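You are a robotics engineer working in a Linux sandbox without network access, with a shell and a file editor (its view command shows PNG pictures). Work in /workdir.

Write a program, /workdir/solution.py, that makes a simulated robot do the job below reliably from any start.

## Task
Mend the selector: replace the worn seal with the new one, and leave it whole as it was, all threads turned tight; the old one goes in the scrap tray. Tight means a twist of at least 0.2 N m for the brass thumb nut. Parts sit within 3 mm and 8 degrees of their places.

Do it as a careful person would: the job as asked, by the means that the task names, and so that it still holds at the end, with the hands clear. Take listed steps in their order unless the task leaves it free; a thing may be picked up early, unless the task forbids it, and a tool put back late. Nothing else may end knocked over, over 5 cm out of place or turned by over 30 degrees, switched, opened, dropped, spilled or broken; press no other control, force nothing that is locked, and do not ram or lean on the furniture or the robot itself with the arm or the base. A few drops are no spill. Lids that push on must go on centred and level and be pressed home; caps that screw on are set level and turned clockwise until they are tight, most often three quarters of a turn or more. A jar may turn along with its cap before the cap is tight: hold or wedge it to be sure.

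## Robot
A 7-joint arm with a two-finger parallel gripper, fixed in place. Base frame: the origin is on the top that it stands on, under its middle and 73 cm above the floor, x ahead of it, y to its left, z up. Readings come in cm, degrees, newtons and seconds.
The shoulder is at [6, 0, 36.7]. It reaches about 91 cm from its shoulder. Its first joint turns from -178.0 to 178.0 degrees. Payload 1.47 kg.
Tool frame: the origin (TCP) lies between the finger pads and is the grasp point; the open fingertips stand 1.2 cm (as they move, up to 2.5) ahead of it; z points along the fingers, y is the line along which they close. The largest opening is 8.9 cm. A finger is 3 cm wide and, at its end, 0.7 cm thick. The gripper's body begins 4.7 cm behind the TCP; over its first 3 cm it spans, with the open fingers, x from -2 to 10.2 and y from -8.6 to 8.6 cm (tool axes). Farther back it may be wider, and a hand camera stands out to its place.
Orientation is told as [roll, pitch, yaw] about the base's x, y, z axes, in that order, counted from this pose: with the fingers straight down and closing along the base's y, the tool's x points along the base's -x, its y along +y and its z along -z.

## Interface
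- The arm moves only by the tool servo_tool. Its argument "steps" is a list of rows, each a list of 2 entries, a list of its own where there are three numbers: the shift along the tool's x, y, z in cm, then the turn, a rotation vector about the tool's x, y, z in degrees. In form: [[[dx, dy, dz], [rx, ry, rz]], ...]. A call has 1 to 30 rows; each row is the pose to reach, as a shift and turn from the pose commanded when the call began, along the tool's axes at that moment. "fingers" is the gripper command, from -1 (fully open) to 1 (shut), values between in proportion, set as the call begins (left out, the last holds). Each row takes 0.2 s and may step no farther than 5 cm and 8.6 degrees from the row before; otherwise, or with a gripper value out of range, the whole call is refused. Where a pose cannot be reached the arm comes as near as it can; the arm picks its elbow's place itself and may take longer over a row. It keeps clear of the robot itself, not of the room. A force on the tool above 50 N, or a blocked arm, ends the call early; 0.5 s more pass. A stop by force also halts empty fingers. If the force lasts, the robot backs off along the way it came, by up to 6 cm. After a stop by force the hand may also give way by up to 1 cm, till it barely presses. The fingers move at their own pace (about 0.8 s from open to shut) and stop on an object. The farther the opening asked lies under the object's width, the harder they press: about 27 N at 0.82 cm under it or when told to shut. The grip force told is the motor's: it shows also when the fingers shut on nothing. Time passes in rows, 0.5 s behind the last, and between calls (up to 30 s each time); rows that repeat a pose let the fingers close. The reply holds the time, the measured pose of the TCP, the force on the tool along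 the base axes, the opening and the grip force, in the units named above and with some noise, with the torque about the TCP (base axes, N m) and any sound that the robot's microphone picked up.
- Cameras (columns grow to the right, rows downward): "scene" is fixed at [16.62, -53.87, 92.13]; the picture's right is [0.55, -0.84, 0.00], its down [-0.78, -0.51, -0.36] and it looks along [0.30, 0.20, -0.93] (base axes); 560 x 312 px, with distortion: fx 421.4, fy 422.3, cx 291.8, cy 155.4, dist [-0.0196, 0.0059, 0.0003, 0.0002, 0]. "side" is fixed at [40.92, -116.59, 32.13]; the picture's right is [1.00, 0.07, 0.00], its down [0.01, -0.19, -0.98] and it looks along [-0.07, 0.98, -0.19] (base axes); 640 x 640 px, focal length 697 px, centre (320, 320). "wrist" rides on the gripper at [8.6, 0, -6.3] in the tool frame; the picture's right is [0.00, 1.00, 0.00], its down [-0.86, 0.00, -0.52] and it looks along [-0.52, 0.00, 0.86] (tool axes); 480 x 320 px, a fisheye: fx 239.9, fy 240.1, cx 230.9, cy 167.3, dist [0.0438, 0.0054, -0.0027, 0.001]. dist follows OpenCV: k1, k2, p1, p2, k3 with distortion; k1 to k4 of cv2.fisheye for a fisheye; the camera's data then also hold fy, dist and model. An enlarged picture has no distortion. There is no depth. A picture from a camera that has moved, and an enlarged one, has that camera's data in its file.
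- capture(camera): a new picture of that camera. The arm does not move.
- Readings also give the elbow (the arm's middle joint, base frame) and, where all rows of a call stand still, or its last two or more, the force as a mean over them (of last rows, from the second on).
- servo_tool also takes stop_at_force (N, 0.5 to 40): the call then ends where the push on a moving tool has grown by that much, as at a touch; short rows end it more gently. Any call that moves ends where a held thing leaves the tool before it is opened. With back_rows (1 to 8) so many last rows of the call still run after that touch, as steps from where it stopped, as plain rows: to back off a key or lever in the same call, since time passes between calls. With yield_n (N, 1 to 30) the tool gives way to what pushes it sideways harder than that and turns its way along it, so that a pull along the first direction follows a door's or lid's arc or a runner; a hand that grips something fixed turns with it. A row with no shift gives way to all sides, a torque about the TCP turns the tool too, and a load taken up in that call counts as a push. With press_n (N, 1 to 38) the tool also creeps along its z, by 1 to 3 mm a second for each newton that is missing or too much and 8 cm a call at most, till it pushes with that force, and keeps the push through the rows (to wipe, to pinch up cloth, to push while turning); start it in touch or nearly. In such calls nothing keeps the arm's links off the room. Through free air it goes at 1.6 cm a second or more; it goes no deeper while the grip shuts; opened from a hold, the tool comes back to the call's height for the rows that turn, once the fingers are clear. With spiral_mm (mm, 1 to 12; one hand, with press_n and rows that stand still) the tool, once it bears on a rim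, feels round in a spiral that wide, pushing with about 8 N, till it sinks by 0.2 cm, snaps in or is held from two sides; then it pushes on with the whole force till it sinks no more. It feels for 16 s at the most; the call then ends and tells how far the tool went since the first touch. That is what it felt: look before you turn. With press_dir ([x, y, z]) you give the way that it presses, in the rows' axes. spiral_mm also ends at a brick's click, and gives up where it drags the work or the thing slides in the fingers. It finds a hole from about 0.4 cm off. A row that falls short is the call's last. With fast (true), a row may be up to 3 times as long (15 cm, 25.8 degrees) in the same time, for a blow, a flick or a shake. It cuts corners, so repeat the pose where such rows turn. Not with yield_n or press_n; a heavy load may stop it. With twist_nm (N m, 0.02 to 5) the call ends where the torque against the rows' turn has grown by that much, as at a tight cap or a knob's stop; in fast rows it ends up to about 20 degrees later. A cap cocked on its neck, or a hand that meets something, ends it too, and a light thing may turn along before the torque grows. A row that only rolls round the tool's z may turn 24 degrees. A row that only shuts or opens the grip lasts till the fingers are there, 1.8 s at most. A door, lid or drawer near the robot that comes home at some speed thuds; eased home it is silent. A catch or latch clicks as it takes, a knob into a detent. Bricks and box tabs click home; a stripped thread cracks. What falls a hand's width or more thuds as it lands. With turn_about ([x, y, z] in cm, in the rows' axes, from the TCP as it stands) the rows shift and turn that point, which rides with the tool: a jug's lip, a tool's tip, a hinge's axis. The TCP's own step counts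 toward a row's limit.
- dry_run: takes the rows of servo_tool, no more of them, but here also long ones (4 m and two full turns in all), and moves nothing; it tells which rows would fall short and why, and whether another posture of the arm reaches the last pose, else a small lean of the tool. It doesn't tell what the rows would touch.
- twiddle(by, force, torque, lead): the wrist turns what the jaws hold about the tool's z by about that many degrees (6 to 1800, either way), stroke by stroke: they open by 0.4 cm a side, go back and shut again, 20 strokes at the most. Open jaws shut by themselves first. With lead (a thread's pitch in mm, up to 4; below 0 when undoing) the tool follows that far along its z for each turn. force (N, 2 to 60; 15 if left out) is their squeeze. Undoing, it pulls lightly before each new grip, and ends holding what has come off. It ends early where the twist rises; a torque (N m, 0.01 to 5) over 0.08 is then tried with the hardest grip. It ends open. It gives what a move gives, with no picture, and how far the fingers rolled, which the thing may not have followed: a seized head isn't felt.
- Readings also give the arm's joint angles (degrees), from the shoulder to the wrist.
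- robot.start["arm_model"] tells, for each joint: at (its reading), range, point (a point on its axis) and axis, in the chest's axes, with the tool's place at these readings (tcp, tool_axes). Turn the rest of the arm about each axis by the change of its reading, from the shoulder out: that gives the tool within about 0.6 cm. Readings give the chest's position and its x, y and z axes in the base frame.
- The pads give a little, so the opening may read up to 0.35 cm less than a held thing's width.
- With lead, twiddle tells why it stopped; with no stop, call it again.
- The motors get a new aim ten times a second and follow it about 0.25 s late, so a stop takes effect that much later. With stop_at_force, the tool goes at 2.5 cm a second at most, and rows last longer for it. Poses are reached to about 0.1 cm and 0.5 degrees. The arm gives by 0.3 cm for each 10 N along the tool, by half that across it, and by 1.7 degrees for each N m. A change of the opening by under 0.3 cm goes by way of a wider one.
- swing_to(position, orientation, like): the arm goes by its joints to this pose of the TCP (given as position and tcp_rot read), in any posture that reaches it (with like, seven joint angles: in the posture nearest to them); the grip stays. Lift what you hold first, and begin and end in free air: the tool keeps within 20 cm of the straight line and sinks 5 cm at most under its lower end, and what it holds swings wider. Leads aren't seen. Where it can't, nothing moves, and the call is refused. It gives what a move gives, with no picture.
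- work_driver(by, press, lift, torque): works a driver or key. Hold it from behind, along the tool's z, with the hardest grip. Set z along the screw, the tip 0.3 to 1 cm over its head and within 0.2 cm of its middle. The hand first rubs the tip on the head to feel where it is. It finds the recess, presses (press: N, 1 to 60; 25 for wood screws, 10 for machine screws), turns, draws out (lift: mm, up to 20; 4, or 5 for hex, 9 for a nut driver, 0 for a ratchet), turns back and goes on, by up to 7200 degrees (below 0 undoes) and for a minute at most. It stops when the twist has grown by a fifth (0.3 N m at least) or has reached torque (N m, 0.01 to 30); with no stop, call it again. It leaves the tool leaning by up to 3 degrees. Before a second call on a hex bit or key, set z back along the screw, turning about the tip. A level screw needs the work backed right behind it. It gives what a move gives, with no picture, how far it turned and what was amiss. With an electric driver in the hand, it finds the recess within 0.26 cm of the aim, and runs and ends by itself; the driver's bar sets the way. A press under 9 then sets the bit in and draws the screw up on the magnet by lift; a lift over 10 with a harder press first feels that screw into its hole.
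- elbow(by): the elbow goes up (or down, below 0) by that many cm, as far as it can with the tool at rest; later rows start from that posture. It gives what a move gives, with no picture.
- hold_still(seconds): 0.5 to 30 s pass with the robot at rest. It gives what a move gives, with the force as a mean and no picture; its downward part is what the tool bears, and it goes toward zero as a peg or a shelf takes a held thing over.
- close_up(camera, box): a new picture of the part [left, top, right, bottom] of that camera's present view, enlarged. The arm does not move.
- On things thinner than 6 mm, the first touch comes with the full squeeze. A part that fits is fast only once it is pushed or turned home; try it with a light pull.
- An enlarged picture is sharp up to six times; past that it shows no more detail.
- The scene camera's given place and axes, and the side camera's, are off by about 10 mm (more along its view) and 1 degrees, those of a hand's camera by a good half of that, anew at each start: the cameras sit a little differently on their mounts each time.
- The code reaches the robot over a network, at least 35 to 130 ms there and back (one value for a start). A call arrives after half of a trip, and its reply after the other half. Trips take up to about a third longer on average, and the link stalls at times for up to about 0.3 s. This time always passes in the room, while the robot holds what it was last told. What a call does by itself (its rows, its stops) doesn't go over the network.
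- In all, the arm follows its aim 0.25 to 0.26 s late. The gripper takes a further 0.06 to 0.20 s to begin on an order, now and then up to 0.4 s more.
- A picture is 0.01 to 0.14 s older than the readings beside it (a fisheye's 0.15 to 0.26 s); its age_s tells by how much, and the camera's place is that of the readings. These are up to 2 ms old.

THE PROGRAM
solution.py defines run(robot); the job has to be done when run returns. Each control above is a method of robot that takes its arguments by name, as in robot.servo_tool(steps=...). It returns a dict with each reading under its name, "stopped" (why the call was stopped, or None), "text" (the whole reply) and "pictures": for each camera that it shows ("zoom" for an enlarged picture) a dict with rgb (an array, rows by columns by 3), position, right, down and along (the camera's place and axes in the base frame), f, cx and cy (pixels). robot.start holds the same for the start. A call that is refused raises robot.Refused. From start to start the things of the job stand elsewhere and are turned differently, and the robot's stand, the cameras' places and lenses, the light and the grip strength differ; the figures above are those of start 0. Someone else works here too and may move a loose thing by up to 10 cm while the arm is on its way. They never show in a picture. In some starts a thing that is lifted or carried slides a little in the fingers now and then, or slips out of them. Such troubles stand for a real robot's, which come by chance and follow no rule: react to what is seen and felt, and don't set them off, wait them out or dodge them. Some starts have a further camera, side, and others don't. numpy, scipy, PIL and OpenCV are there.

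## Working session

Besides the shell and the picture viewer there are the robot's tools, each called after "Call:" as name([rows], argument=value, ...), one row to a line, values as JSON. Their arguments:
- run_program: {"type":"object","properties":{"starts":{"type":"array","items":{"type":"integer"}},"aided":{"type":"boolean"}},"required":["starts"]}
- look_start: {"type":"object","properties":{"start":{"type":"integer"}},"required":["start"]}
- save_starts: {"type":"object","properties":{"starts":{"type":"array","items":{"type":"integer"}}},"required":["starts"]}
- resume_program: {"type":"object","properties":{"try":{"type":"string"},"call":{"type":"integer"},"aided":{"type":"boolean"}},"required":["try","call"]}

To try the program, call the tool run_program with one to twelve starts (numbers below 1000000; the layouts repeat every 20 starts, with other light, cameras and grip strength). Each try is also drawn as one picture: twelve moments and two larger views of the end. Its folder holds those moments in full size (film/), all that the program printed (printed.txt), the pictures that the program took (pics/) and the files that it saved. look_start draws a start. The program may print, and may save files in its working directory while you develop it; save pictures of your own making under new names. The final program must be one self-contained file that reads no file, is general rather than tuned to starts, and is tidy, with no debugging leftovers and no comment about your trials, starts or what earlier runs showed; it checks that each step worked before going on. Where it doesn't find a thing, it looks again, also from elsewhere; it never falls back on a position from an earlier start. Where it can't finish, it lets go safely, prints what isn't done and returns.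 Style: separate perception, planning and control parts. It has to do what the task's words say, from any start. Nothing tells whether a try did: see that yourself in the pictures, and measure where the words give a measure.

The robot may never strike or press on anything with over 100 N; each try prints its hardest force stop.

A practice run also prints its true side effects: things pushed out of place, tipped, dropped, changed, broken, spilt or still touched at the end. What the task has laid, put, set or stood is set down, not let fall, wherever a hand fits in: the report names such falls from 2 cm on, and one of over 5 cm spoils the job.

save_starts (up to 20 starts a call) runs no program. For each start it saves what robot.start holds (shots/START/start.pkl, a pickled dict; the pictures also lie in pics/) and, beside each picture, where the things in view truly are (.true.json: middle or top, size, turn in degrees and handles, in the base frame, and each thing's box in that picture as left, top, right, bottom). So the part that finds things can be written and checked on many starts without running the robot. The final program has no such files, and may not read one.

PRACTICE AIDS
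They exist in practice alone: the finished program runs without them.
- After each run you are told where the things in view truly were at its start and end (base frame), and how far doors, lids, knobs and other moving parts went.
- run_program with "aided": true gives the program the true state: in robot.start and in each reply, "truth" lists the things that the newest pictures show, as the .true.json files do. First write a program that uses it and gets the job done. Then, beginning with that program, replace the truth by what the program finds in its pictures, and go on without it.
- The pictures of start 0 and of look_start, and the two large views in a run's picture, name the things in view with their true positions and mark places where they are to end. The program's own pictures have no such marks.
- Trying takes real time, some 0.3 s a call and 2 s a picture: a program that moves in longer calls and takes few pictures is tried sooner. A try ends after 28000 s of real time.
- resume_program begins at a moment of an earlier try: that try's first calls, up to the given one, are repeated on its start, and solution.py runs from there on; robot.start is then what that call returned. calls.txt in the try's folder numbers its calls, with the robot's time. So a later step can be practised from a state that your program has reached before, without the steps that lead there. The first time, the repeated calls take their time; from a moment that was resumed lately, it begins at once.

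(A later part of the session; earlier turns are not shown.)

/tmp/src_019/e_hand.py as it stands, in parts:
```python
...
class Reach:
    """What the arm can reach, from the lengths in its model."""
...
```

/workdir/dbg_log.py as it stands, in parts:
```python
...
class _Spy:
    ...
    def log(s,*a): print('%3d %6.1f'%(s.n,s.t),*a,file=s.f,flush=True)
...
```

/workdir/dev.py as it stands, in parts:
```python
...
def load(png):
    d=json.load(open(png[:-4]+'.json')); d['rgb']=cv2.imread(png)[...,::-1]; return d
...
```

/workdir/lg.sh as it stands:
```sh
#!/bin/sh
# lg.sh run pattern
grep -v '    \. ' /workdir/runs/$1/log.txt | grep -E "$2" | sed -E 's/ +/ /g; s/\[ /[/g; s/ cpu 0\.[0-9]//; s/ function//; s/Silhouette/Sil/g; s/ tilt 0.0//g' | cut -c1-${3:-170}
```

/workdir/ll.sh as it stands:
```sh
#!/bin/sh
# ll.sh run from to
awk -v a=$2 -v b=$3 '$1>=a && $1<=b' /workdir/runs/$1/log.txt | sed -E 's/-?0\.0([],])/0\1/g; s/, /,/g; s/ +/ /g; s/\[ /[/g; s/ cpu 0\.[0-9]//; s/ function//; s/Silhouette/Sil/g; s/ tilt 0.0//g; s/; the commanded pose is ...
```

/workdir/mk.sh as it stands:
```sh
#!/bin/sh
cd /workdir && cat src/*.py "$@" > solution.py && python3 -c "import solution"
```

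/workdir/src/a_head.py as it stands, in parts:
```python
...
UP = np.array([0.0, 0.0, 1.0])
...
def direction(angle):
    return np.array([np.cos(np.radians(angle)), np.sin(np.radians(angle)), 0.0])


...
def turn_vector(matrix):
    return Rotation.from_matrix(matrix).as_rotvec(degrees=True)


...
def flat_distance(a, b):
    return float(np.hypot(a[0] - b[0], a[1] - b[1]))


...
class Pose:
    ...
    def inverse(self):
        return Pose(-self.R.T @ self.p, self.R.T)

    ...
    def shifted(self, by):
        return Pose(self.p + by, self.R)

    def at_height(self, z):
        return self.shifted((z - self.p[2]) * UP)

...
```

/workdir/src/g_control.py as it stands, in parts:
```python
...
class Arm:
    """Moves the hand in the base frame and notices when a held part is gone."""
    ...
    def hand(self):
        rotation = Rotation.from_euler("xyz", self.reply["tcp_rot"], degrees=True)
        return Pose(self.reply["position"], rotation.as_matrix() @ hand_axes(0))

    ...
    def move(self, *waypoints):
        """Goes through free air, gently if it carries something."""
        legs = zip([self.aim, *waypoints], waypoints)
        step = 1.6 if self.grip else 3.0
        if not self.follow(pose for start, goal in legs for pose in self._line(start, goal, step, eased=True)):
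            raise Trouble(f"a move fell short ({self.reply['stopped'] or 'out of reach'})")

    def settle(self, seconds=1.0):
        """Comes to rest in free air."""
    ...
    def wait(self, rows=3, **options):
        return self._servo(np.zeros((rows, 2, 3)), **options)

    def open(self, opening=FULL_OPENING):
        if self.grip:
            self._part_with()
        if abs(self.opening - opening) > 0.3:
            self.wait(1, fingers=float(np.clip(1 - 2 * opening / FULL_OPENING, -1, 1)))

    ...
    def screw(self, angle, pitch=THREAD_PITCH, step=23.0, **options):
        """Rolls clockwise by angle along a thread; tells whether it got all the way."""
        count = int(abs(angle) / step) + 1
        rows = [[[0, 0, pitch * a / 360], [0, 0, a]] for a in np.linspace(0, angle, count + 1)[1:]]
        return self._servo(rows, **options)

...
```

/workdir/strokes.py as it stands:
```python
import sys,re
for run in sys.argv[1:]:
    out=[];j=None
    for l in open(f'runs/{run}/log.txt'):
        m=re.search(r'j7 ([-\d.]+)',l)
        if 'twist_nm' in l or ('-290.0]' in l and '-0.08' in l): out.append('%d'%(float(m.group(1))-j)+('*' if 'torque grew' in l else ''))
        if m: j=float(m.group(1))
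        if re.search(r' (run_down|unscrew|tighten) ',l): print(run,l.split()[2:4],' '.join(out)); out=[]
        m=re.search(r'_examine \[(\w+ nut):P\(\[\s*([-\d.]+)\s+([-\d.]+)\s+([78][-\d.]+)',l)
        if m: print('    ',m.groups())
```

```bash
cd /workdir && ./lg.sh 030_start6 'stator|RAISED|parking' 190 | head -30; grep -n "near the robot" runs/030_start6/log.txt | head -2 | cut -c1-60
```

```text
 29 38.7 _calibrate [stator head:P([41.365 -25.113 6.5 ] yaw -45.1) P([41.522 -25.283 0. ] yaw -44.6)] -> True (array([8.427, -0.058, -5.842]), array([-24.868, -24.188, 87.745]), array([0.97
143 224.5 parking [Grip P([-5.819 0.012 12.214] yaw 156.2 tilt 180.0)] -> P([-5.967 -10. 2.889] yaw -0.0 tilt 179.8) spin 4 cpu 1.1
233 369.9 parking [Grip P([5.795 -0.011 12.224] yaw 153.6 tilt 180.0)] -> P([5.989 -9.996 2.86 ] yaw 0.0 tilt 179.9) spin 3 cpu 1.0
253 402.0 _examine [stator head:P([0.015 -0.02 6.494] yaw 0.3) [41.365 -25.113 8. ] -0.024] -> True
253 402.0 grasp [stator head:P([0.015 -0.02 6.494] yaw 0.3) P([0.985 0.163 17.012] yaw 9.7 tilt 180.0)] -> P([0.015 -0.02 10.024] yaw 9.7 tilt 180.0) spin 0
257 406.8 confirm [stator head:P([-0.015 -0.032 6.517] yaw 0.4)] -> True
262 413.2 confirm [stator head:P([-0.01 -0.041 6.513] yaw 0.3)] -> True
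265 417.3 pick [stator head:P([-0.002 -0.053 6.513] yaw 0.3)] -> None
265 417.3 parking [Grip P([-0. -0.034 12.445] yaw 9.7 tilt 180.0)] -> P([-21.946 2. 3.527] yaw -0.0 tilt 179.8) spin -24
266 423.7 park RAISED Trouble("a move fell short (stopped in row 24: the arm was blocked (arm near the robot's body); the commanded pose is now the measured one)")
267 425.9 pick [stator head:P([-0.002 -0.053 6.513] yaw 0.3)] -> None
267 425.9 parking [Grip P([-21.951 1.945 13.64 ] yaw 0.3 tilt 179.8)] -> P([-21.946 2. 3.527] yaw -0.0 tilt 179.8) spin -24
268 428.3 park RAISED Trouble("a move fell short (stopped in row 7: the arm was blocked (arm near the robot's body); the commanded pose is now the measured one)")
269 430.5 pick [stator head:P([-0.002 -0.053 6.513] yaw 0.3)] -> None
269 430.5 parking [Grip P([-21.922 1.86 12.63 ] yaw 0.3 tilt 179.8)] -> P([-21.946 2. 3.527] yaw -0.0 tilt 179.8) spin -24
270 432.9 park RAISED Trouble("a move fell short (stopped in row 7: the arm was blocked (arm near the robot's body); the commanded pose is now the measured one)")
271 435.1 pick [stator head:P([-0.002 -0.053 6.513] yaw 0.3)] -> None
271 435.1 parking [Grip P([-21.908 1.902 12.63 ] yaw 0.3 tilt 179.8)] -> P([-21.946 2. 3.527] yaw -0.0 tilt 179.8) spin -24
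272 437.5 park RAISED Trouble("a move fell short (stopped in row 7: the arm was blocked (arm near the robot's body); the commanded pose is now the measured one)")
273 439.7 pick [stator head:P([-0.002 -0.053 6.513] yaw 0.3)] -> None
273 439.7 parking [Grip P([-21.993 1.945 12.48 ] yaw 0.3 tilt 179.8)] -> P([-21.946 2. 3.527] yaw -0.0 tilt 179.8) spin -24
274 441.9 park RAISED Trouble("a move fell short (stopped in row 6: the arm was blocked (arm near the robot's body); the commanded pose is now the measured one)")
275 444.1 pick [stator head:P([-0.002 -0.053 6.513] yaw 0.3)] -> None
275 444.1 parking [Grip P([-21.972 1.725 12.67 ] yaw 0.3 tilt 179.8)] -> P([-21.946 2. 3.527] yaw -0.0 tilt 179.8) spin -24
276 446.6 park RAISED Trouble("a move fell short (stopped in row 7: the arm was blocked (arm near the robot's body); the commanded pose is now the measured one)")
277 448.8 pick [stator head:P([-0.002 -0.053 6.513] yaw 0.3)] -> None
277 448.8 parking [Grip P([-21.958 1.909 12.09 ] yaw 0.3 tilt 179.8)] -> P([-21.946 2. 3.527] yaw -0.0 tilt 179.8) spin -24
278 451.0 park RAISED Trouble("a move fell short (stopped in row 6: the arm was blocked (arm near the robot's body); the commanded pose is now the measured one)")
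279 453.2 pick [stator head:P([-0.002 -0.053 6.513] yaw 0.3)] -> None
279 453.2 parking [Grip P([-21.972 1.881 12.6 ] yaw 0.2 tilt 179.8)] -> P([-21.946 2. 3.527] yaw -0.0 tilt 179.8) spin -24
266:266  423.7    . servo 27 [-21.28, -5.7, 7.74, 0.02, -0.1
267:266  423.7 park RAISED Trouble("a move fell short (stopp
```

View /workdir/runs/030_start6/film.png

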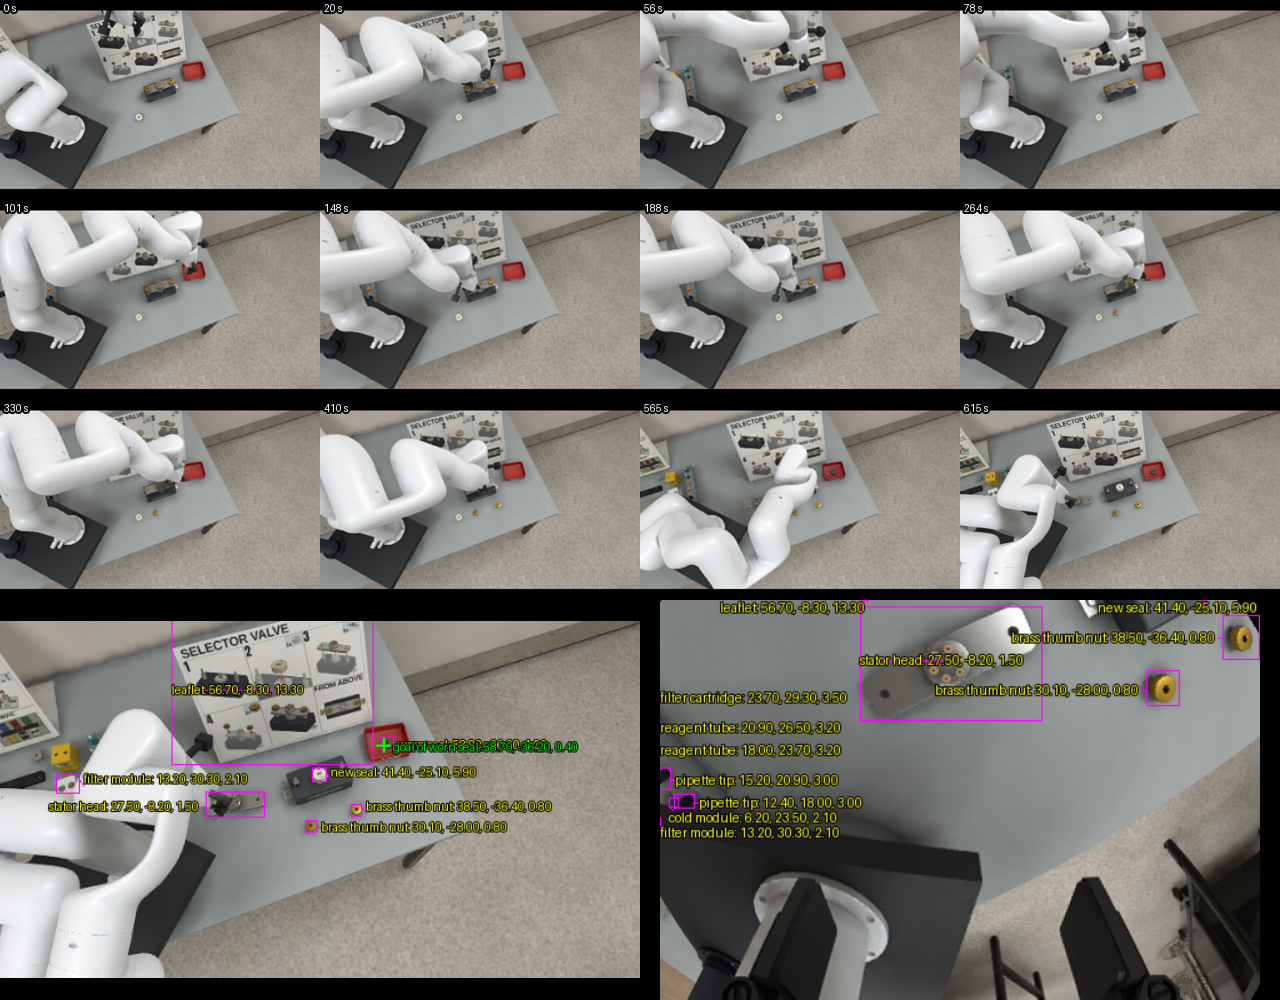

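```bash
cd /workdir && ./ll.sh 030_start6 279 284 200; ./ll.sh 030_start6 355 362 260; cat > dbg_t.py <<'E'


def run(robot):
    reach=Reach(robot.start); arm=Arm(robot,reach); sh=reach.shoulder*[1,1,0]
    print(robot.start['joint angles'])
    arm.move(arm.aim.at_height(38))
    for spin,z in ((0,11),(0,20),(0,32),(90,14),(-90,14),(145,14),(-145,14),(0,5)):
        h=lambda r,z:reach.hand(sh+r*direction(-20)+z*UP,spin)
        try:
            arm.move(h(33,max(z,25))); arm.move(h(33,z))
        except Trouble as e: print(e)
        j0=arm.reply['joint angles']
        rows=[]
        for r in range(32,16,-1):
            s=arm.aim.inverse()@h(r,z); rows.append([s.p.tolist(),turn_vector(s.R).tolist()])
        d=robot.dry_run(steps=rows)['text']
        try: arm.move(h(20 if z<10 else 17,z))
        except Trouble as e: pass
        print(spin,z,'r %.1f'%flat_distance(arm.hand.p,sh),j0,arm.reply['joint angles'],(arm.reply['stopped'] or '')[15:65],'|',d[:110])
        arm.move(h(33,z))
E
./mk.sh dbg_t.py
```

```text
279 453.2 . servo 8 [-0.01,0.01,-3.5,0,0,0] {'stop_at_force': 20.0} p [27.29,-8.2,12.72] F [0.3,-0.5,-2.6] M [0.02,0.02,0.01] gap 3.55 27.6 j7 4.9 
279 453.2 pick [stator head:P([-0.002 -0.053 6.513] yaw 0.3)] -> None
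279 453.2 parking [Grip P([-21.972 1.881 12.6 ] yaw 0.2 tilt 179.8)] -> P([-21.946 2. 3.527] yaw -0.0 tilt 179.8) spin -24
280 456.5 . servo 11 [0.05,-0.13,7.87,0.1,0,0.21] p [27.37,-8.23,4.76] F [-0.3,0.6,-4.5] M [0.01,-0.03,0.02] gap 3.55 28.2 j7 70.4 
281 458.1 . hold_ 0 {'seconds': 1.0} p [27.37,-8.22,4.78] F [-0.8,0.3,-5.0] M [-0.01,-0.02,0.03] gap 3.55 27.6 j7 70.3 
282 458.1 check_grip [] -> True pose [-0.041 0. 3.527] sl 0.2 yaw 9.4 shown [-0.014 -0.005 3.501] sl 0.1 yaw 9.4
283 461.0 . servo 15 [0.01,0,2.1,0,0,0] {'stop_at_force': 3.0} p [27.44,-8.24,3.57] F [-0.8,0.1,-4.7] M [-0.01,-0.01,-0.01] gap 3.55 27.7 j7 75.1 row 11: the force on the tool changed by as much as wa
283 461.0 _touch_down [P([-21.896 2.004 3.553] yaw 0.1 tilt 179.7)] -> 0.017
284 462.1 . servo 1 [0,0,0,0,0,0] {'fingers': -0.101123595505618} p [27.4,-8.17,3.55] F [-0.2,0.4,-0.4] M [0,0,-0.02] gap 4.93 0.1 j7 75.1 
356 573.5 . servo 7 [8.01,0,0,-0.01,-0.04,0] p [42.29,-25.25,15.02] F [-1.0,0.3,-1.0] M [0.03,-0.02,-0.02] gap 8.9 0.2 j7 12.4 
357 575.0 . hold_ 0 {'seconds': 1.0} p [42.27,-25.24,15.02] F [-0.7,0.4,-0.5] M [-0.02,0.04,-0.01] gap 8.9 0.0 j7 12.4 
358 575.0 locate [[Marks Marks]] -> P([0.03 -0.028 5.319] yaw 179.8) 0.012
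358 575.0 _examine [new seal:P([0.03 -0.028 5.319] yaw 179.8) [41.376 -25.145 5.963] 30.000] -> True
359 578.4 . servo 14 [-23.19,-13.77,4.4,-0.01,-0.01,-14.39] p [20.9,-9.64,10.61] F [0.1,0.9,-0.3] M [0.02,0.03,0] gap 8.9 0.0 j7 2.7 ["out of reach,approached as far as the arm can: row 13 (row 13: the arm would meet the robot's body; short by 0.4 cm and 0.0 d
359 578.4 _examine RAISED Trouble('a move fell short (out of reach)')
360 581.1 . servo 8 [0.01,0.01,-3.5,0,0,0] {'stop_at_force': 20.0} p [20.98,-9.66,14.2] F [0.8,0,-0.4] M [0.04,-0.01,-0.02] gap 8.9 0.0 j7 2.7 
361 582.4 . servo 6 [-0.29,-0.35,3.54,0.1,-0.2,-0.28] p [20.83,-9.59,13.24] F [0.4,-0.1,-0.2] M [-0.01,0.02,0] gap 8.9 0.1 j7 2.6 ["out of reach,approached as far as the arm can: row 3 (row 3: the arm would meet the robot's body; short by 0.9 cm and 0.0 degree
361 582.4 _examine RAISED Trouble('a move fell short (out of reach)')
362 584.5 . servo 8 [0.01,0.01,-3.5,0,0,0] {'stop_at_force': 20.0} p [20.9,-9.65,16.75] F [-0.1,0.1,0] M [-0.02,0.03,-0.02] gap 8.9 0.1 j7 2.5 
```

Call:
run_program(starts=[6])

```text
start 6: the program ran to its end; ended at 90 s after 44 calls; force stops 0; side effects: none; picture: runs/031_start6/film.png
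truly, at the start (base frame, cm): new seal middle [24.9, -21.8, 0.6], turned 58.0 degrees; stator head middle [41.4, -25.1, 8.0], turned -45.0 degrees; brass thumb nut middle [37.3, -21.0, 8.1], turned -45.0 degrees; brass thumb nut middle [45.5, -29.2, 8.1], turned -45.0 degrees; worn seal middle [41.4, -25.1, 5.9], turned -45.0 degrees; scrap tray top [58.7, -36.2, 0.4], turned -55.0 degrees; leaflet middle [56.7, -8.3, 13.3], turned -48.0 degrees
truly, at the end (base frame, cm): new seal middle [24.9, -21.8, 0.6], turned 58.0 degrees; stator head middle [41.4, -25.1, 8.0], turned -45.0 degrees; brass thumb nut middle [37.3, -21.0, 8.1], turned -45.0 degrees; brass thumb nut middle [45.5, -29.2, 8.1], turned -45.0 degrees; worn seal middle [41.4, -25.1, 5.9], turned -45.0 degrees; scrap tray top [58.7, -36.2, 0.4], turned -55.0 degrees; leaflet middle [56.7, -8.3, 13.3], turned -48.0 degrees; scrap tray middle [58.7, -36.2, 1.4], turned -55.0 degrees; pipette tip middle [12.4, 18.0, 3.0], turned -45.0 degrees; pipette tip middle [15.2, 20.9, 3.0], turned -45.0 degrees; reagent tube middle [18.0, 23.7, 3.2], turned -45.0 degrees; reagent tube middle [20.9, 26.5, 3.2], turned -45.0 degrees; filter cartridge middle [23.7, 29.3, 3.5], turned -45.0 degrees; filter cartridge middle [26.5, 32.2, 3.5], turned -45.0 degrees
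[-101.7, -46.8, 63.1, 120.4, 40.6, 86.4, 128.7]
0 11 r 19.6 [-72.9, 6.1, 49.6, 157.4, -14.1, 19.4, 9.9] [5.8, -24.6, -45.0, 181.1, -47.0, 23.9, 27.8]  | would fall short: row 14, 16 (row 14: the arm would meet the robot's body; short by 0.7 cm and 0.0 degrees; an
0 20 r 17.0 [31.3, -23.2, -54.0, 154.4, -27.5, 43.0, 20.4] [6.2, -74.6, -39.3, 181.2, -39.3, 73.3, 27.0]  | every row is in reach
0 32 r 16.9 [33.2, -40.4, -45.4, 142.4, -29.0, 70.8, 25.8] [17.5, -77.2, -24.8, 162.9, -24.1, 92.6, 30.5]  | every row is in reach
90 14 r 17.0 [62.4, -45.6, -90.2, 152.1, -65.2, 51.7, -44.2] [24.1, -115.4, -91.2, 181.2, -90.2, 115.9, -44.3]  | every row is in reach
-90 14 r 17.4 [63.6, -77.1, -87.8, 150.4, -81.6, 79.8, 143.4] [23.4, -98.5, -85.0, 181.4, -84.8, 98.0, 134.6]  | every row is in reach
145 14 r 17.1 [65.3, -94.2, -85.8, 149.5, -88.3, 96.2, -90.0] [24.4, -111.7, -88.6, 181.2, -88.0, 111.8, -99.0]  | every row is in reach
-145 14 r 19.0 [45.7, -6.9, -68.8, 157.1, -15.1, 26.4, 155.9] [8.9, -45.2, -50.0, 181.2, -50.6, 44.9, 175.3]  | would fall short: row 15, 16 (row 15: joint 4, 7 at its end (1 is at the shoulder); short by 1.0 cm and 0.0 de
0 5 r 20.0 [88.6, -39.3, -122.5, 148.5, -77.9, 33.2, 54.7] [73.4, -25.2, -121.5, 168.9, -97.0, 21.5, 66.8]  | every row is in reach
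```

```bash
cd /workdir && cat > dbg_t.py <<'E'


def run(robot):
    reach=Reach(robot.start); arm=Arm(robot,reach); sh=reach.shoulder*[1,1,0]
    J=lambda:(np.round(arm.reply['joint angles']).astype(int).tolist(),np.round(arm.reply['elbow']).astype(int).tolist())
    arm.move(arm.aim.at_height(38))
    def up():
        t=arm.reply['time']; h=arm.hand
        try: arm.reply=robot.elbow(by=30)
        except robot.Refused as e: print('REF',e)
        print('  elbow',J(),round(arm.reply['time']-t,1),arm.reply['stopped'],np.round(arm.hand.p-h.p,2),np.round(arm.hand.p-arm.aim.p,2))
    print(J()); up(); print(arm.reply['text'][:700])
    for spin,z in ((0,11),(0,20),(90,14),(-145,14),(0,5)):
        h=lambda r,z:reach.hand(sh+r*direction(-20)+z*UP,spin)
        try:
            arm.move(h(33,max(z,25))); arm.move(h(33,z))
        except Trouble as e: print(e)
        print(spin,z,J()); up()
        try: arm.move(h(20 if z<10 else 17,z))
        except Trouble as e: pass
        print('  r %.1f'%flat_distance(arm.hand.p,sh),J(),(arm.reply['stopped'] or '')[15:65])
        up()
        arm.move(h(33,z))
E
./mk.sh dbg_t.py; python3 - <<'E'
import pickle,numpy as np
for s in range(20):
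    d=pickle.load(open(f'/workdir/shots/{s}/start.pkl','rb')); print(s,d['position'],d['tcp_rot'],np.round(d['joint angles']).astype(int),d['elbow'])
E
```

```text
0 [12.03, -51.04, 37.25] [0.0, 0.0, 0.0] [-80   7  -3 101   0  72  96] [7.15, -8.64, 65.0]
1 [39.82, 23.16, 35.85] [0.0, 0.0, -0.1] [  46  -13  -10  125   -2   68 -144] [5.6, -1.45, 66.39]
2 [25.16, -37.67, 31.62] [0.0, 0.0, 0.0] [-66  -8   3 128   0  60 116] [6.74, -0.71, 66.73]
3 [8.42, -47.86, 33.71] [0.0, 0.0, 0.0] [-87   2   0 114   0  65  93] [6.21, -5.99, 65.88]
4 [46.72, -20.52, 36.21] [0.0, 0.0, 0.0] [-35  -4   8 115   1  68 153] [9.19, -1.09, 66.47]
5 [7.82, -44.07, 35.37] [0.0, 0.0, 0.0] [-90  -6   2 120   0  67  92] [6.29, -2.26, 66.43]
6 [44.89, -11.39, 37.53] [0.0, 0.0, 0.0] [-102  -47   63  120   41   86  129] [14.53, 18.51, 58.43]
7 [44.99, -15.67, 34.17] [0.0, 0.1, 0.0] [-64 -13  39 125   9  65 151] [8.02, 3.66, 66.08]
8 [-20.85, -41.54, 34.69] [0.0, 0.0, 0.1] [-121    4   -2  109    0   67   57] [1.8, -6.2, 65.57]
9 [48.06, 0.21, 31.0] [0.0, 0.0, -0.1] [ -92   45  107  126  -44   76 -145] [10.53, -19.62, 58.88]
10 [15.86, -32.27, 29.46] [0.0, 0.0, 0.0] [-79 -24   5 146   3  58 105] [5.1, 7.14, 65.94]
11 [35.81, 38.68, 30.7] [0.0, 0.0, 0.0] [  47    5    6  115    0   60 -127] [10.87, 6.06, 65.28]
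12 [46.21, -2.02, 27.35] [0.0, 0.0, 0.0] [  79  -39  -74  133  -41   66 -150] [7.74, -17.8, 60.1]
13 [18.98, -33.63, 32.92] [0.0, 0.0, 0.0] [-75 -21   6 138   2  64 109] [5.09, 5.76, 66.05]
14 [8.15, -35.62, 35.84] [0.0, 0.0, 0.0] [-93 -23   6 134   2  69  91] [6.83, 6.55, 65.79]
15 [45.26, -9.84, 30.95] [0.0, 0.0, 0.1] [-103  -54   70  128   50   82  126] [15.78, 20.93, 55.53]
16 [33.69, -32.06, 32.57] [0.0, 0.0, 0.0] [-53  -8   4 126   1  62 130] [6.85, -0.64, 66.68]
17 [45.14, -10.24, 27.38] [0.0, 0.0, 0.1] [-104  -54   74  131   53   78  124] [16.37, 21.2, 55.0]
18 [46.21, 2.45, 29.53] [0.0, 0.0, 0.0] [  72  -25  -64  133  -26   62 -156] [7.25, -11.34, 64.05]
19 [45.8, -6.73, 30.59] [0.0, 0.0, 0.1] [-98 -53  70 128  50  81 130] [13.67, 21.61, 55.58]
```

Call:
run_program(starts=[6])

```text
start 6: the program ran to its end; ended at 67 s after 33 calls; force stops 0; side effects: none; picture: runs/032_start6/film.png
truly, at the start (base frame, cm): new seal middle [24.9, -21.8, 0.6], turned 58.0 degrees; stator head middle [41.4, -25.1, 8.0], turned -45.0 degrees; brass thumb nut middle [37.3, -21.0, 8.1], turned -45.0 degrees; brass thumb nut middle [45.5, -29.2, 8.1], turned -45.0 degrees; worn seal middle [41.4, -25.1, 5.9], turned -45.0 degrees; scrap tray top [58.7, -36.2, 0.4], turned -55.0 degrees; leaflet middle [56.7, -8.3, 13.3], turned -48.0 degrees
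truly, at the end (base frame, cm): new seal middle [24.9, -21.8, 0.6], turned 58.0 degrees; stator head middle [41.4, -25.1, 8.0], turned -45.0 degrees; brass thumb nut middle [37.3, -21.0, 8.1], turned -45.0 degrees; brass thumb nut middle [45.5, -29.2, 8.1], turned -45.0 degrees; worn seal middle [41.4, -25.1, 5.9], turned -45.0 degrees; scrap tray top [58.7, -36.2, 0.4], turned -55.0 degrees; leaflet middle [56.7, -8.3, 13.3], turned -48.0 degrees; scrap tray middle [58.7, -36.2, 1.4], turned -55.0 degrees; pipette tip middle [12.4, 18.0, 3.0], turned -45.0 degrees; pipette tip middle [15.2, 20.9, 3.0], turned -45.0 degrees; reagent tube middle [18.0, 23.7, 3.2], turned -45.0 degrees; reagent tube middle [20.9, 26.5, 3.2], turned -45.0 degrees; filter cartridge middle [23.7, 29.3, 3.5], turned -45.0 degrees; filter cartridge middle [26.5, 32.2, 3.5], turned -45.0 degrees
([-102, -47, 63, 120, 40, 87, 129], [14, 18, 59])
  elbow ([-49, -16, 29, 123, 8, 72, 157], [6, 4, 66]) 1.6 None [ 0.08  0.   -0.02] [ 0.04  0.03 -0.03]
time: 2.4
position: [44.93, -11.36, 37.97]
tcp_rot: [0.0, 0.0, 0.0]
wrist_force: [0.5, -0.3, 0.8]
moment: [0.01, -0.01, 0.0]
finger_gap: 8.85
gripper_force: 0.1
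joint angles: [-48.9, -16.1, 29.1, 122.6, 8.2, 71.7, 156.6]
elbow: [5.58, 4.34, 66.15]
out of reach, approached as far as the arm can: row 1
chest position: [-0.01, 0.01, 36.69]
chest axes: [[1.0, 0.0, 0.0], [0.0, 1.0, 0.0], [0.0, 0.0, 1.0]]
0 11 ([-23, 4, 2, 158, 0, 19, -1], [13, -3, 65])
  elbow ([-23, 4, 2, 158, 0, 18, -1], [13, -3, 65]) 0.9 None [ 0.03 -0.01  0.04] [-0.16 -0.07 -0.15]
  r 20.6 ([-33, -19, 22, 181, 24, 18, -15], [3, 4, 66]) 
  elbow ([-33, -19, 22, 181, 24, 18, -15], [3, 4, 66]) 0.9 None [0.05 0.   0.01] [0.05 0.   0.01]
0 20 ([-45, -16, 26, 155, 11, 40, -8], [5, 4, 66])
  elbow ([-45, -16, 26, 155, 11, 40, -8], [5, 4, 66]) 0.9 None [ 0.   -0.01  0.03] [-0.07  0.14  0.06]
  r 17.0 ([7, -75, -39, 181, -39, 74, 28], [-21, -7, 48]) 
  elbow ([7, -75, -39, 181, -39, 74, 28], [-20, -6, 48]) 0.8 None [-0.01  0.02 -0.03] [-0.01  0.08  0.02]
90 14 ([62, -40, -90, 153, -61, 47, -46], [2, -19, 59])
  elbow ([54, -12, -78, 157, -26, 28, -71], [7, -7, 66]) 1.4 None [0.08 0.11 0.02] [0.07 0.11 0.02]
  r 17.1 ([26, -116, -90, 181, -89, 116, -43], [-16, -16, 24]) 
  elbow ([26, -116, -90, 181, -89, 116, -43], [-16, -16, 24]) 0.8 None [ 0.   -0.04 -0.02] [0.16 0.01 0.16]
-145 14 ([44, -8, -66, 157, -17, 27, 157], [8, -5, 66])
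  elbow ([43, -8, -66, 157, -17, 27, 158], [8, -5, 66]) 0.9 None [0.   0.02 0.01] [-0.13  0.21  0.08]
  r 19.4 ([8, -43, -48, 181, -49, 43, 174], [-11, -6, 60]) 
  elbow ([8, -43, -48, 181, -49, 43, 174], [-11, -6, 61]) 0.8 None [ 0.03 -0.02  0.01] [ 0.03 -0.02  0.01]
0 5 ([87, -42, -121, 148, -80, 36, 56], [9, -22, 57])
  elbow ([125, -22, -155, 152, -50, 12, 38], [16, -12, 62]) 1.4 None [ 0.    0.   -0.01] [ 0.11 -0.   -0.05]
  r 20.0 ([102, -16, -147, 167, -100, 9, 74], [11, -12, 64]) 
  elbow ([102, -16, -147, 167, -99, 9, 74], [12, -12, 63]) 0.9 None [ 0.    0.02 -0.02] [-0.03  0.03 -0.15]
```

```bash
cd /workdir && for s in 0 6 7 9; do echo == $s; ./lg.sh 030_start$s '_examine.*False|RAISED|confirm.*False|check_grip.*False|find_tray|locate_in.*None' 150 | grep -v 'fell short' | head -20; done; python3 strokes.py 030_start0 030_start7 030_start9 | grep run_down; for s in 0 7 9; do grep twidd runs/030_start$s/log.txt | sed -E "s/.*'torque': ([0-9.]+).* gap [0-9.]+ [0-9.]+ j7 ([-0-9.]+) (.{0,40}).*/\1 \2 \3/" | tr '\n' '|'; echo; done
```

```text
== 0
 52 80.3 find_tray [scrap tray:P([15.741 -3.506 0. ] yaw -142.4)] -> None
551 977.4 find_tray [scrap tray:P([15.77 -3.513 0. ] yaw -143.8)] -> None
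== 6
 64 101.5 find_tray [scrap tray:P([20.12 4.391 0. ] yaw 169.8)] -> None
== 7
 64 105.7 find_tray [scrap tray:P([24.131 -5.51 0. ] yaw 162.5)] -> None
567 1183.6 find_tray [scrap tray:P([23.901 -6.417 0. ] yaw 162.3)] -> None
== 9
 53 82.8 find_tray [scrap tray:P([24.353 3.561 0. ] yaw 177.1)] -> None
551 934.3 find_tray [scrap tray:P([24.492 3.58 0. ] yaw 179.3)] -> None
030_start0 ['run_down', '[near'] 256 256 256 255 254 254 229*
030_start0 ['run_down', '[far'] 255 255 255 254 255 254 89*
030_start7 ['run_down', '[near'] 259 259 259 259 259 259 234*
030_start7 ['run_down', '[far'] 264 264 264 264 264 263 100*
030_start9 ['run_down', '[near'] 259 257 257 257 257 256 236*
030_start9 ['run_down', '[far'] 255 256 255 256 255 255 83*
0.27 90.4  |0.25 111.3 the twist at the wrist rose to the torqu|0.27 -41.9 the twist at the wrist rose to the torqu|0.27 -51.2 the twist at the wrist rose to the torqu|
0.27 98.7  |0.25 168.6  |0.23 162.6  |0.22 152.3  |0.21 71.0 the twist at the wrist rose to the torqu|0.27 89.0  |0.25 153.8  |0.23 60.4 the twist at the wrist rose to the torqu|0.27 100.0  |0.25 71.6 the twist at the wrist rose to the torqu|
0.27 57.0  |0.25 62.0 the twist at the wrist rose to the torqu|0.27 -47.0 the twist at the wrist rose to the torqu|0.27 -42.3 the twist at the wrist rose to the torqu|
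```

```bash
cd /workdir && cat > depth.py <<'E'
import sys,glob,numpy as np,cv2,json,re
from scipy import ndimage
def brass(im):
    h,s,v=cv2.split(cv2.cvtColor(cv2.GaussianBlur(im,(0,0),1.5).astype(np.float32),cv2.COLOR_BGR2HSV))
    m=(h>27)&(h<60)&(s>0.62); l,n=ndimage.label(ndimage.binary_opening(m,iterations=3))
    c=[(np.hypot(*(np.array(ndimage.center_of_mass(l==k))-320)),k) for k in range(1,n+1) if (l==k).sum()>2500]
    return ndimage.find_objects((l==min(c)[1]).astype(int))[0]
for run in sys.argv[1:]:
    out=[]
    for i in (0,1):
        try:
            fs=sorted(glob.glob(f'runs/{run}/nut{i}_*.png'),key=lambda f:int(f.split('_')[-1][:-4])); a,b=[cv2.imread(f) for f in fs]
            ys,xs=brass(a); w=xs.stop-xs.start; sc=w/2.5
            g=lambda im:cv2.GaussianBlur(im.astype(np.float32).mean(2),(0,0),1.2)
            x0,x1,y0,y1=xs.start+int(.27*w),xs.start+int(.73*w),ys.start+int(.04*w),ys.start+int(.33*w)
            W=np.array([[1,0,x0],[0,1,y0]],np.float32); cc,W=cv2.findTransformECC(g(a)[y0:y1,x0:x1],g(b),W,cv2.MOTION_TRANSLATION,(3,200,1e-7))
            out.append('%d (%.2f, %d px/cm)'%((W[1,2]-y0)/sc/.96*3600,cc,sc))
        except Exception as e: out.append('?')
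    L=open(f'runs/{run}/log.txt').read()
    tw=re.findall(r"twidd.*'torque': ([\d.]+).*j7 [-\d.]+ (.{0,5})",L); F=re.findall(r"'fingers': 1.0.*gap [\d.]+ ([\d.]+)",L)
    print(run,'depth',out,'grip',F[0] if F else '',' '.join(t+('*' if 'the' in s else '') for t,s in tw))
E
python3 depth.py 030_start0 030_start7 030_start9; ./lg.sh 030_start6 '_examine|find_tray' 150 | head -8;  ./lg.sh 030_start7 '_examine|find_tray' 150 | head -4
```

```text
030_start0 depth ['45 (0.98, 58 px/cm)', '-28 (0.97, 66 px/cm)'] grip 27.3 0.27 0.25* 0.27* 0.27*
030_start7 depth ['31 (0.97, 54 px/cm)', '94 (0.96, 50 px/cm)'] grip 28.0 0.27 0.25 0.23 0.22 0.21* 0.27 0.25 0.23* 0.27 0.25*
030_start9 depth ['73 (0.99, 45 px/cm)', '37 (0.98, 52 px/cm)'] grip 27.3 0.27 0.25* 0.27* 0.27*
 48 73.8 _examine [new seal:P([-14.009 -9.349 0.063] yaw 103.3) [25.211 -21.475 0.6 ] -75] -> True
 64 101.5 find_tray [scrap tray:P([20.12 4.391 0. ] yaw 169.8)] -> None
 72 110.3 _examine [near nut:P([-5.772 -0.008 7.341] yaw 48.8) [37.272 -21.004 8.075] 0.023] -> True
157 249.3 _examine [near nut:P([-5.871 -10.042 0.042] yaw 52.8) [30.035 -27.959 0.766] 4.128] -> True
163 257.1 _examine [far nut:P([5.817 0.017 7.341] yaw 44.9) [45.459 -29.221 8.075] -0.008] -> True
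247 393.9 _examine [far nut:P([6.025 -9.98 0.046] yaw 43.5) [38.51 -36.37 0.815] 3.144] -> True
253 402.0 _examine [stator head:P([0.015 -0.02 6.494] yaw 0.3) [41.365 -25.113 8. ] -0.024] -> True
286 466.2 _examine RAISED Trouble('a move fell short (out of reach)')
 48 76.5 _examine [new seal:P([-22.929 -11.95 0.06 ] yaw 148.6) [27.576 -27.879 0.6 ] -75] -> True
 64 105.7 find_tray [scrap tray:P([24.131 -5.51 0. ] yaw 162.5)] -> None
 72 114.8 _examine [near nut:P([-5.791 0.002 7.31 ] yaw 52.5) [47.873 -31.616 8.075] 0.025] -> True
156 254.2 _examine [near nut:P([-5.959 -9.975 0.041] yaw 40.1) [40.664 -38.495 0.819] 3.000] -> True
```

```bash
cd /workdir && cat runs/028_start2/printed.txt | cut -c1-400; tail -25 runs/028_start2/solution.py; for r in 025 026 029; do echo == $r; cat runs/${r}_start2/printed.txt | cut -c1-330; done; grep -n twidd runs/030_start7/log.txt | cut -c1-220
```

```text
start [(8.6, 7.8, 9.4, -164)]
True [(8.5, 7.7, 9.3, -94)]
True [(8.4, 7.6, 9.2, -23)]
True [(8.3, 7.5, 9.1, 47)]
True [(8.3, 7.5, 9.1, 118)]
True [(8.2, 7.4, 9.0, -173)]
True [(8.1, 7.3, 8.9, -104)]
False [(8.1, 7.3, 8.9, 136)]
0.1 False [(8.1, 7.3, 8.9, 136)]
0.15 False [(8.1, 7.3, 8.9, 137)]
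0.2 False [(8.1, 7.3, 8.9, 133)]
0.25 False [(8.1, 7.3, 8.9, 131)]
0 True [(8.1, 7.3, 8.9, 125)]
0 True [(8.1, 7.3, 8.9, 125)]
    try: _run(_S)
    except Exception: _S.log(traceback.format_exc()); print(traceback.format_exc()[-600:])
    pickle.dump(_H,open('hands.pkl','wb')); e=_J.scout.eyes; v=_J.scout.world and _J.scout.world.valve
    pickle.dump(((e.mount.p,e.mount.R),e.tint,v and (v.p,v.R)),open('state.pkl','wb'))

_steps=Job.steps
def _exp(job):
    import re
    robot=job.arm.robot; arm=job.arm; h=job.handler
    def side():
        v=View(robot.capture(camera='side')['pictures']['side']); c=v.project(job.world.studs[0]+7*UP)
        robot.close_up(camera='side',box=[int(c[0]-40),int(c[1]-40),int(c[0]+40),int(c[1]+40)])['pictures']['zoom']['rgb']
    def yaw():
        U=arm.reply.get('truth',[]); U=U['things'] if isinstance(U,dict) else U
        return [(x['centre'][2],*x['foot_top_z'],int(x['yaw'])) for x in U if 'nut' in x['name'] and flat_distance(x['centre'],stud)<1][:1]
    side()
    nut,stud=job.nuts[0],job.world.studs[0]
    job.scout.find(nut); h.pick(nut); h.start_nut(nut,stud); print('start',yaw())
    for _ in range(14):
        h._regrip(nut,stud,-290); ok=arm.screw(290,twist_nm=0.1,step=10); print(ok,yaw())
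        if not ok: break
    for T in (0.1,0.15,0.2,0.25,0,0):
        h._regrip(nut,stud,-140 if T==0.1 else -20); ok=arm.screw(50,step=4,**({'twist_nm':T} if T else {})); print(T,ok,yaw())
    arm.open(3.8); h.rise(4); side()
Job.steps=lambda s:_steps(s)[:4]+[('x',lambda:_exp(s))]
== 025
turn 0 -270 [(8.1, -135)]
turn 0 -90 [(8.2, -45)]
turn 1 -90 [(8.1, 45)]
Traceback (most recent call last):
  File "solution.py", line 1694, in run
    ramp(1,Ts)
    ~~~~^^^^^^
  File "solution.py", line 1686, in ramp
    go(i,130); arm.screw(260,step=7,**({'twist_nm':T} if T else {})); out.append('%s%s:%s'%(T,'*' if arm.reply['stopped'] else '',yaw(i)))
               ~~~~~~~~~^^^^^^^^^^^^^^^^^^^^^^^^^^^^^^^^^^^^^^^^^^^^
  File "solution.py", line 1080, in screw
    return self._servo(rows, **options)
           ~~~~~~~~~~~^^^^^^^^^^^^^^^^^
  File "solution.py", line 1007, in _servo
    self.reply = self.robot.servo_tool(steps=np.asarray(rows, float).tolist(), **options)
                 ~~~~~~~~~~~~~~~~~~~~~^^^^^^^^^^^^^^^^^^^^^^^^^^^^^^^^^^^^^^^^^^^^^^^^^^^
Refused: the rows must be a list of 1 to 30 entries
== 026
turn 0 -270 [(8.1, -135)]
turn 0 -90 [(8.2, -45)]
turn 1 -90 [(8.1, 45)]
ramp 1 0.1*:[(8.0, -151)] 0.1*:[(8.0, -152)] 0.15*:[(8.0, -155)] 0.2*:[(8.0, -164)] 0.25*:[(8.0, -166)] 0:[(8.0, -176)] 0:[(8.0, -178)]
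ramp 0 0.1*:[(8.1, 112)] 0.1*:[(8.1, 108)] 0.15*:[(8.1, 90)] 0.2*:[(8.1, 77)] 0.25*:[(8.1, 58)] 0:[(8.1, 26)] 0:[(8.1, 24)]
turn 1 -270 [(8.0, -173)]
turn 1 -270 [(8.0, -166)]
ramp 0 0.1*:[(8.1, 28)] 0.1*:[(8.1, 32)] 0.15*:[(8.1, 32)] 0.2*:[(8.1, 29)] 0.25*:[(8.1, 25)] 0:[(8.1, 13)] 0:[(8.1, 7)]
ramp 1 0.1*:[(8.0, -166)] 0.1*:[(8.0, -166)] 0.15*:[(8.0, -166)] 0.2*:[(8.0, -166)] 0.25*:[(8.0, -166)] 0:[(8.0, -167)] 0:[(8.0, -168)]
== 029
turn 0 -270 [(8.1, -135)]
turn 1 -270 [(8.1, -135)]
turn 1 -270 [(8.2, 134)]
turn 0 270 [(8.1, -45)]
ramp 0 0.07*:[(8.0, -163)]
ramp 0 0.1*:[(8.0, -165)] 0.15*:[(8.0, -179)] 0.2*:[(8.0, -180)] 0.25*:[(8.0, 176)] 0:[(8.0, 170)] 0:[(8.0, 168)]
turn 0 -160 [(8.1, -44)]
stopped in row 8: the torque grew by the amount asked; the commanded pose is now the measured one 111.3
turn 0 1 [(8.0, -172)]
576:541  897.2    . twidd 0  {'by': 170, 'force': 60, 'torque': 0.27, 'lead': 1.0} p [56.14, -39.81, 10.08] F [-0.5, -0.4, -0.1] M [-0.03, 0.02, 0.0] gap 3.9 0.0 j7 98.7  
577:542  937.9    . twidd 0  {'by': 170, 'force': 60, 'torque': 0.25, 'lead': 1.0} p [56.13, -39.8, 9.94] F [0.0, 0.2, 0.2] M [-0.01, 0.03, -0.01] gap 3.8 0.0 j7 168.6  
578:543  965.3    . twidd 0  {'by': 170, 'force': 60, 'torque': 0.23, 'lead': 1.0} p [56.11, -39.82, 9.87] F [-0.1, -0.6, 0.5] M [0.02, 0.0, 0.04] gap 3.8 0.0 j7 162.6  
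579:544 1001.7    . twidd 0  {'by': 170, 'force': 60, 'torque': 0.22, 'lead': 1.0} p [56.1, -39.82, 9.79] F [-0.2, -0.2, 0.2] M [0.0, 0.02, 0.03] gap 3.8 0.0 j7 152.3  
580:545 1024.5    . twidd 0  {'by': 170, 'force': 60, 'torque': 0.21, 'lead': 1.0} p [56.07, -39.75, 9.8] F [0.0, 0.3, 0.6] M [0.03, 0.0, -0.03] gap 3.8 0.1 j7 71.0 the twist at the wrist rose to the torque asked for 
587:551 1047.4    . twidd 0  {'by': 170, 'force': 60, 'torque': 0.27, 'lead': 1.0} p [47.85, -31.55, 9.99] F [0.7, 0.1, 0.6] M [0.02, 0.0, -0.03] gap 3.78 0.1 j7 89.0  
588:552 1087.4    . twidd 0  {'by': 170, 'force': 60, 'torque': 0.25, 'lead': 1.0} p [47.92, -31.65, 9.84] F [0.2, 0.1, 0.4] M [0.02, 0.02, -0.01] gap 3.79 0.0 j7 153.8  
589:553 1109.0    . twidd 0  {'by': 170, 'force': 60, 'torque': 0.23, 'lead': 1.0} p [47.9, -31.54, 9.8] F [-0.6, 0.3, 0.6] M [0.01, 0.01, -0.02] gap 3.79 0.1 j7 60.4 the twist at the wrist rose to the torque asked for 
596:559 1138.9    . twidd 0  {'by': 170, 'force': 60, 'torque': 0.27, 'lead': 1.0} p [56.07, -39.81, 10.14] F [0.2, -0.4, 1.1] M [0.01, -0.03, -0.01] gap 3.79 0.2 j7 100.0  
597:560 1174.9    . twidd 0  {'by': 170, 'force': 60, 'torque': 0.25, 'lead': 1.0} p [56.03, -39.89, 10.1] F [0.2, -0.6, -0.8] M [-0.01, -0.01, -0.01] gap 3.79 0.0 j7 71.6 the twist at the wrist rose to the torque asked 
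```

```bash
cd /workdir && ./ll.sh 030_start7 531 541 150 | cut -c1-150; cat > dbg_t.py <<'E'

def run(robot):
    reach=Reach({**robot.start,'arm_model':_M}); arm=Arm(robot,reach)
    studs=[np.array([47.89,-31.61,10.15]),np.array([56.09,-39.81,10.15])]
    def yaw(i):
        U=arm.reply.get('truth',[]); U=U['things'] if isinstance(U,dict) else U
        return ([int(x['yaw']) for x in U if 'nut' in x['name'] and abs(x['centre'][0]-studs[i][0])<1]+['?'])[0]
    def go(i,spin,up=True):
        arm.open(3.8); h=reach.hand(studs[i],spin)
        if up: arm.move(arm.aim.shifted(4*UP)); arm.move(h.shifted(4*UP)); arm.settle()
        arm.move(h); arm.wait(1,fingers=1.0)
    print(robot.start['joint angles'],robot.start['elbow'])
    arm.move(reach.hand(studs[1]+5*UP,60))
    print('air',[arm.screw(a,pitch=0,step=5,twist_nm=0.02) for a in (120,-120,120,-120)])
    go(1,60); print(yaw(1))
    for step in (4.5,20):
        out=[]
        for T in (0.15,0.18,0.2,0.22,0.24,0.26,0.28,0.31,0.35):
            go(1,60,False); ok=arm.screw(120,pitch=0,step=step,twist_nm=T); out.append('%s%s r%d y%s'%(T,'' if ok else '*',60-reach.spin(arm.hand),yaw(1)))
            if ok: break
        print(step,*out,sep=' | ')
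    for T in (0.22,0.25,0.28):
        go(1,60,False); arm.open(3.8); t=arm.reply['time']
        arm.reply=robot.twiddle(by=100,force=60,torque=T,lead=0.1); arm.aim=arm.hand
        print(T,arm.reply['stopped'],yaw(1),arm.reply['position'],round(arm.reply['time']-t),[l for l in arm.reply['text'].split('\n') if 'roll' in l or 'stroke' in l])
E
./mk.sh dbg_base.py dbg_t.py
```

```text
531 873.8 . hold_ 0 {'seconds': 1.0} p [49.29,-38.78,17.62] F [-0.4,0.1,-1.2] M [0,0.02,-0.02] gap 8.87 0.2 j7 -16.7 
533 875.9 . servo 7 [7.95,0.02,0.03,-0.05,0.05,0.09] p [57.14,-39.97,17.48] F [0.4,-0.6,-0.1] M [-0.01,0.01,0] gap 8.87 0.1 j7 -15.1 
534 877.5 . hold_ 0 {'seconds': 1.0} p [57.14,-39.98,17.52] F [0.8,0.7,0] M [0.01,-0.03,0.03] gap 8.87 0.0 j7 -15.1 
535 877.5 locate [[Sil Sil]] -> P([5.805 0.032 7.29 ] yaw 49.3) 0.02
535 877.5 _examine [far nut:P([5.805 0.032 7.29 ] yaw 49.3) [56.118 -39.811 8.536] 30.000] -> True
536 879.1 . servo 1 [0,0,0,0,0,0] {'fingers': 0.14157303370786511} p [57.14,-39.98,17.52] F [-0.7,-1.1,-0.1] M [-0.02,-0.01,0.01] gap 3.76 0.0 j7 -15.
537 881.4 . servo 8 [-1.06,0.02,3.9,-0.04,0.02,-29.9] p [56.08,-39.81,13.58] F [-0.5,0.1,-0.5] M [-0.02,-0.03,-0.01] gap 3.76 0.1 j7 -40.9 
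538 882.9 . hold_ 0 {'seconds': 1.0} p [56.07,-39.81,13.59] F [-0.9,-0.3,0.7] M [0.01,0.01,0] gap 3.76 0.0 j7 -40.9 
539 884.1 . servo 3 [0,0,1.79,0,0.02,-0.07] p [56.06,-39.91,11.79] F [-1.1,-0.6,-0.7] M [-0.01,0.02,0.02] gap 3.76 0.1 j7 -41.1 
540 886.1 . servo 7 [0,0,1.7,0,0,0] {'stop_at_force': 4.0} p [55.99,-39.84,10.1] F [1.2,0.7,0.4] M [-0.05,0.02,0.02] gap 3.76 0.0 j7 -40.8 
541 897.2 . twidd 0 {'by': 170,'force': 60,'torque': 0.27,'lead': 1.0} p [56.14,-39.81,10.08] F [-0.5,-0.4,-0.1] M [-0.03,0.02,0] gap 3.9 0.0 j7 98.7 
```

Call:
resume_program(try="030_start7", call=535, aided=true)

```text
start 7: the program ran to its end; ended at 1041 s after 68 calls; force stops 0; side effects: none; picture: runs/033_start7/film.png
truly, at the start (base frame, cm): new seal middle [27.3, -27.9, 0.6], turned -76.0 degrees; stator head middle [52.0, -35.7, 8.0], turned -45.0 degrees; brass thumb nut middle [47.9, -31.6, 8.1], turned -45.0 degrees; brass thumb nut middle [56.1, -39.8, 8.1], turned -45.0 degrees; worn seal middle [52.0, -35.7, 5.9], turned -45.0 degrees; scrap tray top [65.1, -56.7, 0.4], turned -62.0 degrees; leaflet middle [73.1, -22.2, 13.3], turned -34.0 degrees; pipette tip middle [23.0, 7.4, 3.0], turned -45.0 degrees; pipette tip middle [25.8, 10.3, 3.0], turned -45.0 degrees
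truly, at the end (base frame, cm): new seal middle [52.0, -35.7, 5.9], turned -45.0 degrees; stator head middle [52.0, -35.7, 8.0], turned -46.0 degrees; brass thumb nut middle [47.9, -31.6, 8.1], turned 85.0 degrees; brass thumb nut middle [56.1, -39.8, 8.1], turned 73.0 degrees; worn seal middle [64.2, -57.9, 1.0], turned -55.0 degrees; scrap tray top [64.3, -57.2, 0.4], turned -61.0 degrees; scrap tray middle [64.3, -57.2, 1.4], turned -61.0 degrees; leaflet middle [73.1, -22.2, 13.3], turned -34.0 degrees
[-60.2, 49.5, 32.9, 76.7, -27.9, 62.0, -15.1] [21.02, -20.45, 52.43]
air [True, True, True, True]
137
4.5 | 0.15* r29 y118 | 0.18* r15 y106 | 0.2* r28 y93 | 0.22* r13 y91 | 0.24* r13 y90 | 0.26 r119 y84
20 | 0.15* r3 y94 | 0.18* r11 y89 | 0.2* r17 y86 | 0.22* r19 y84 | 0.24 r119 y74
0.22 the twist at the wrist rose to the torque asked for 74 [56.0, -39.82, 10.18] 13 ['fingers rolled: 2.0', 'strokes: 2']
0.25 the twist at the wrist rose to the torque asked for 74 [56.09, -39.8, 10.2] 13 ['fingers rolled: 2.0', 'strokes: 2']
0.28 None 73 [56.12, -39.86, 10.14] 18 ['fingers rolled: 100.0', 'strokes: 3']
```

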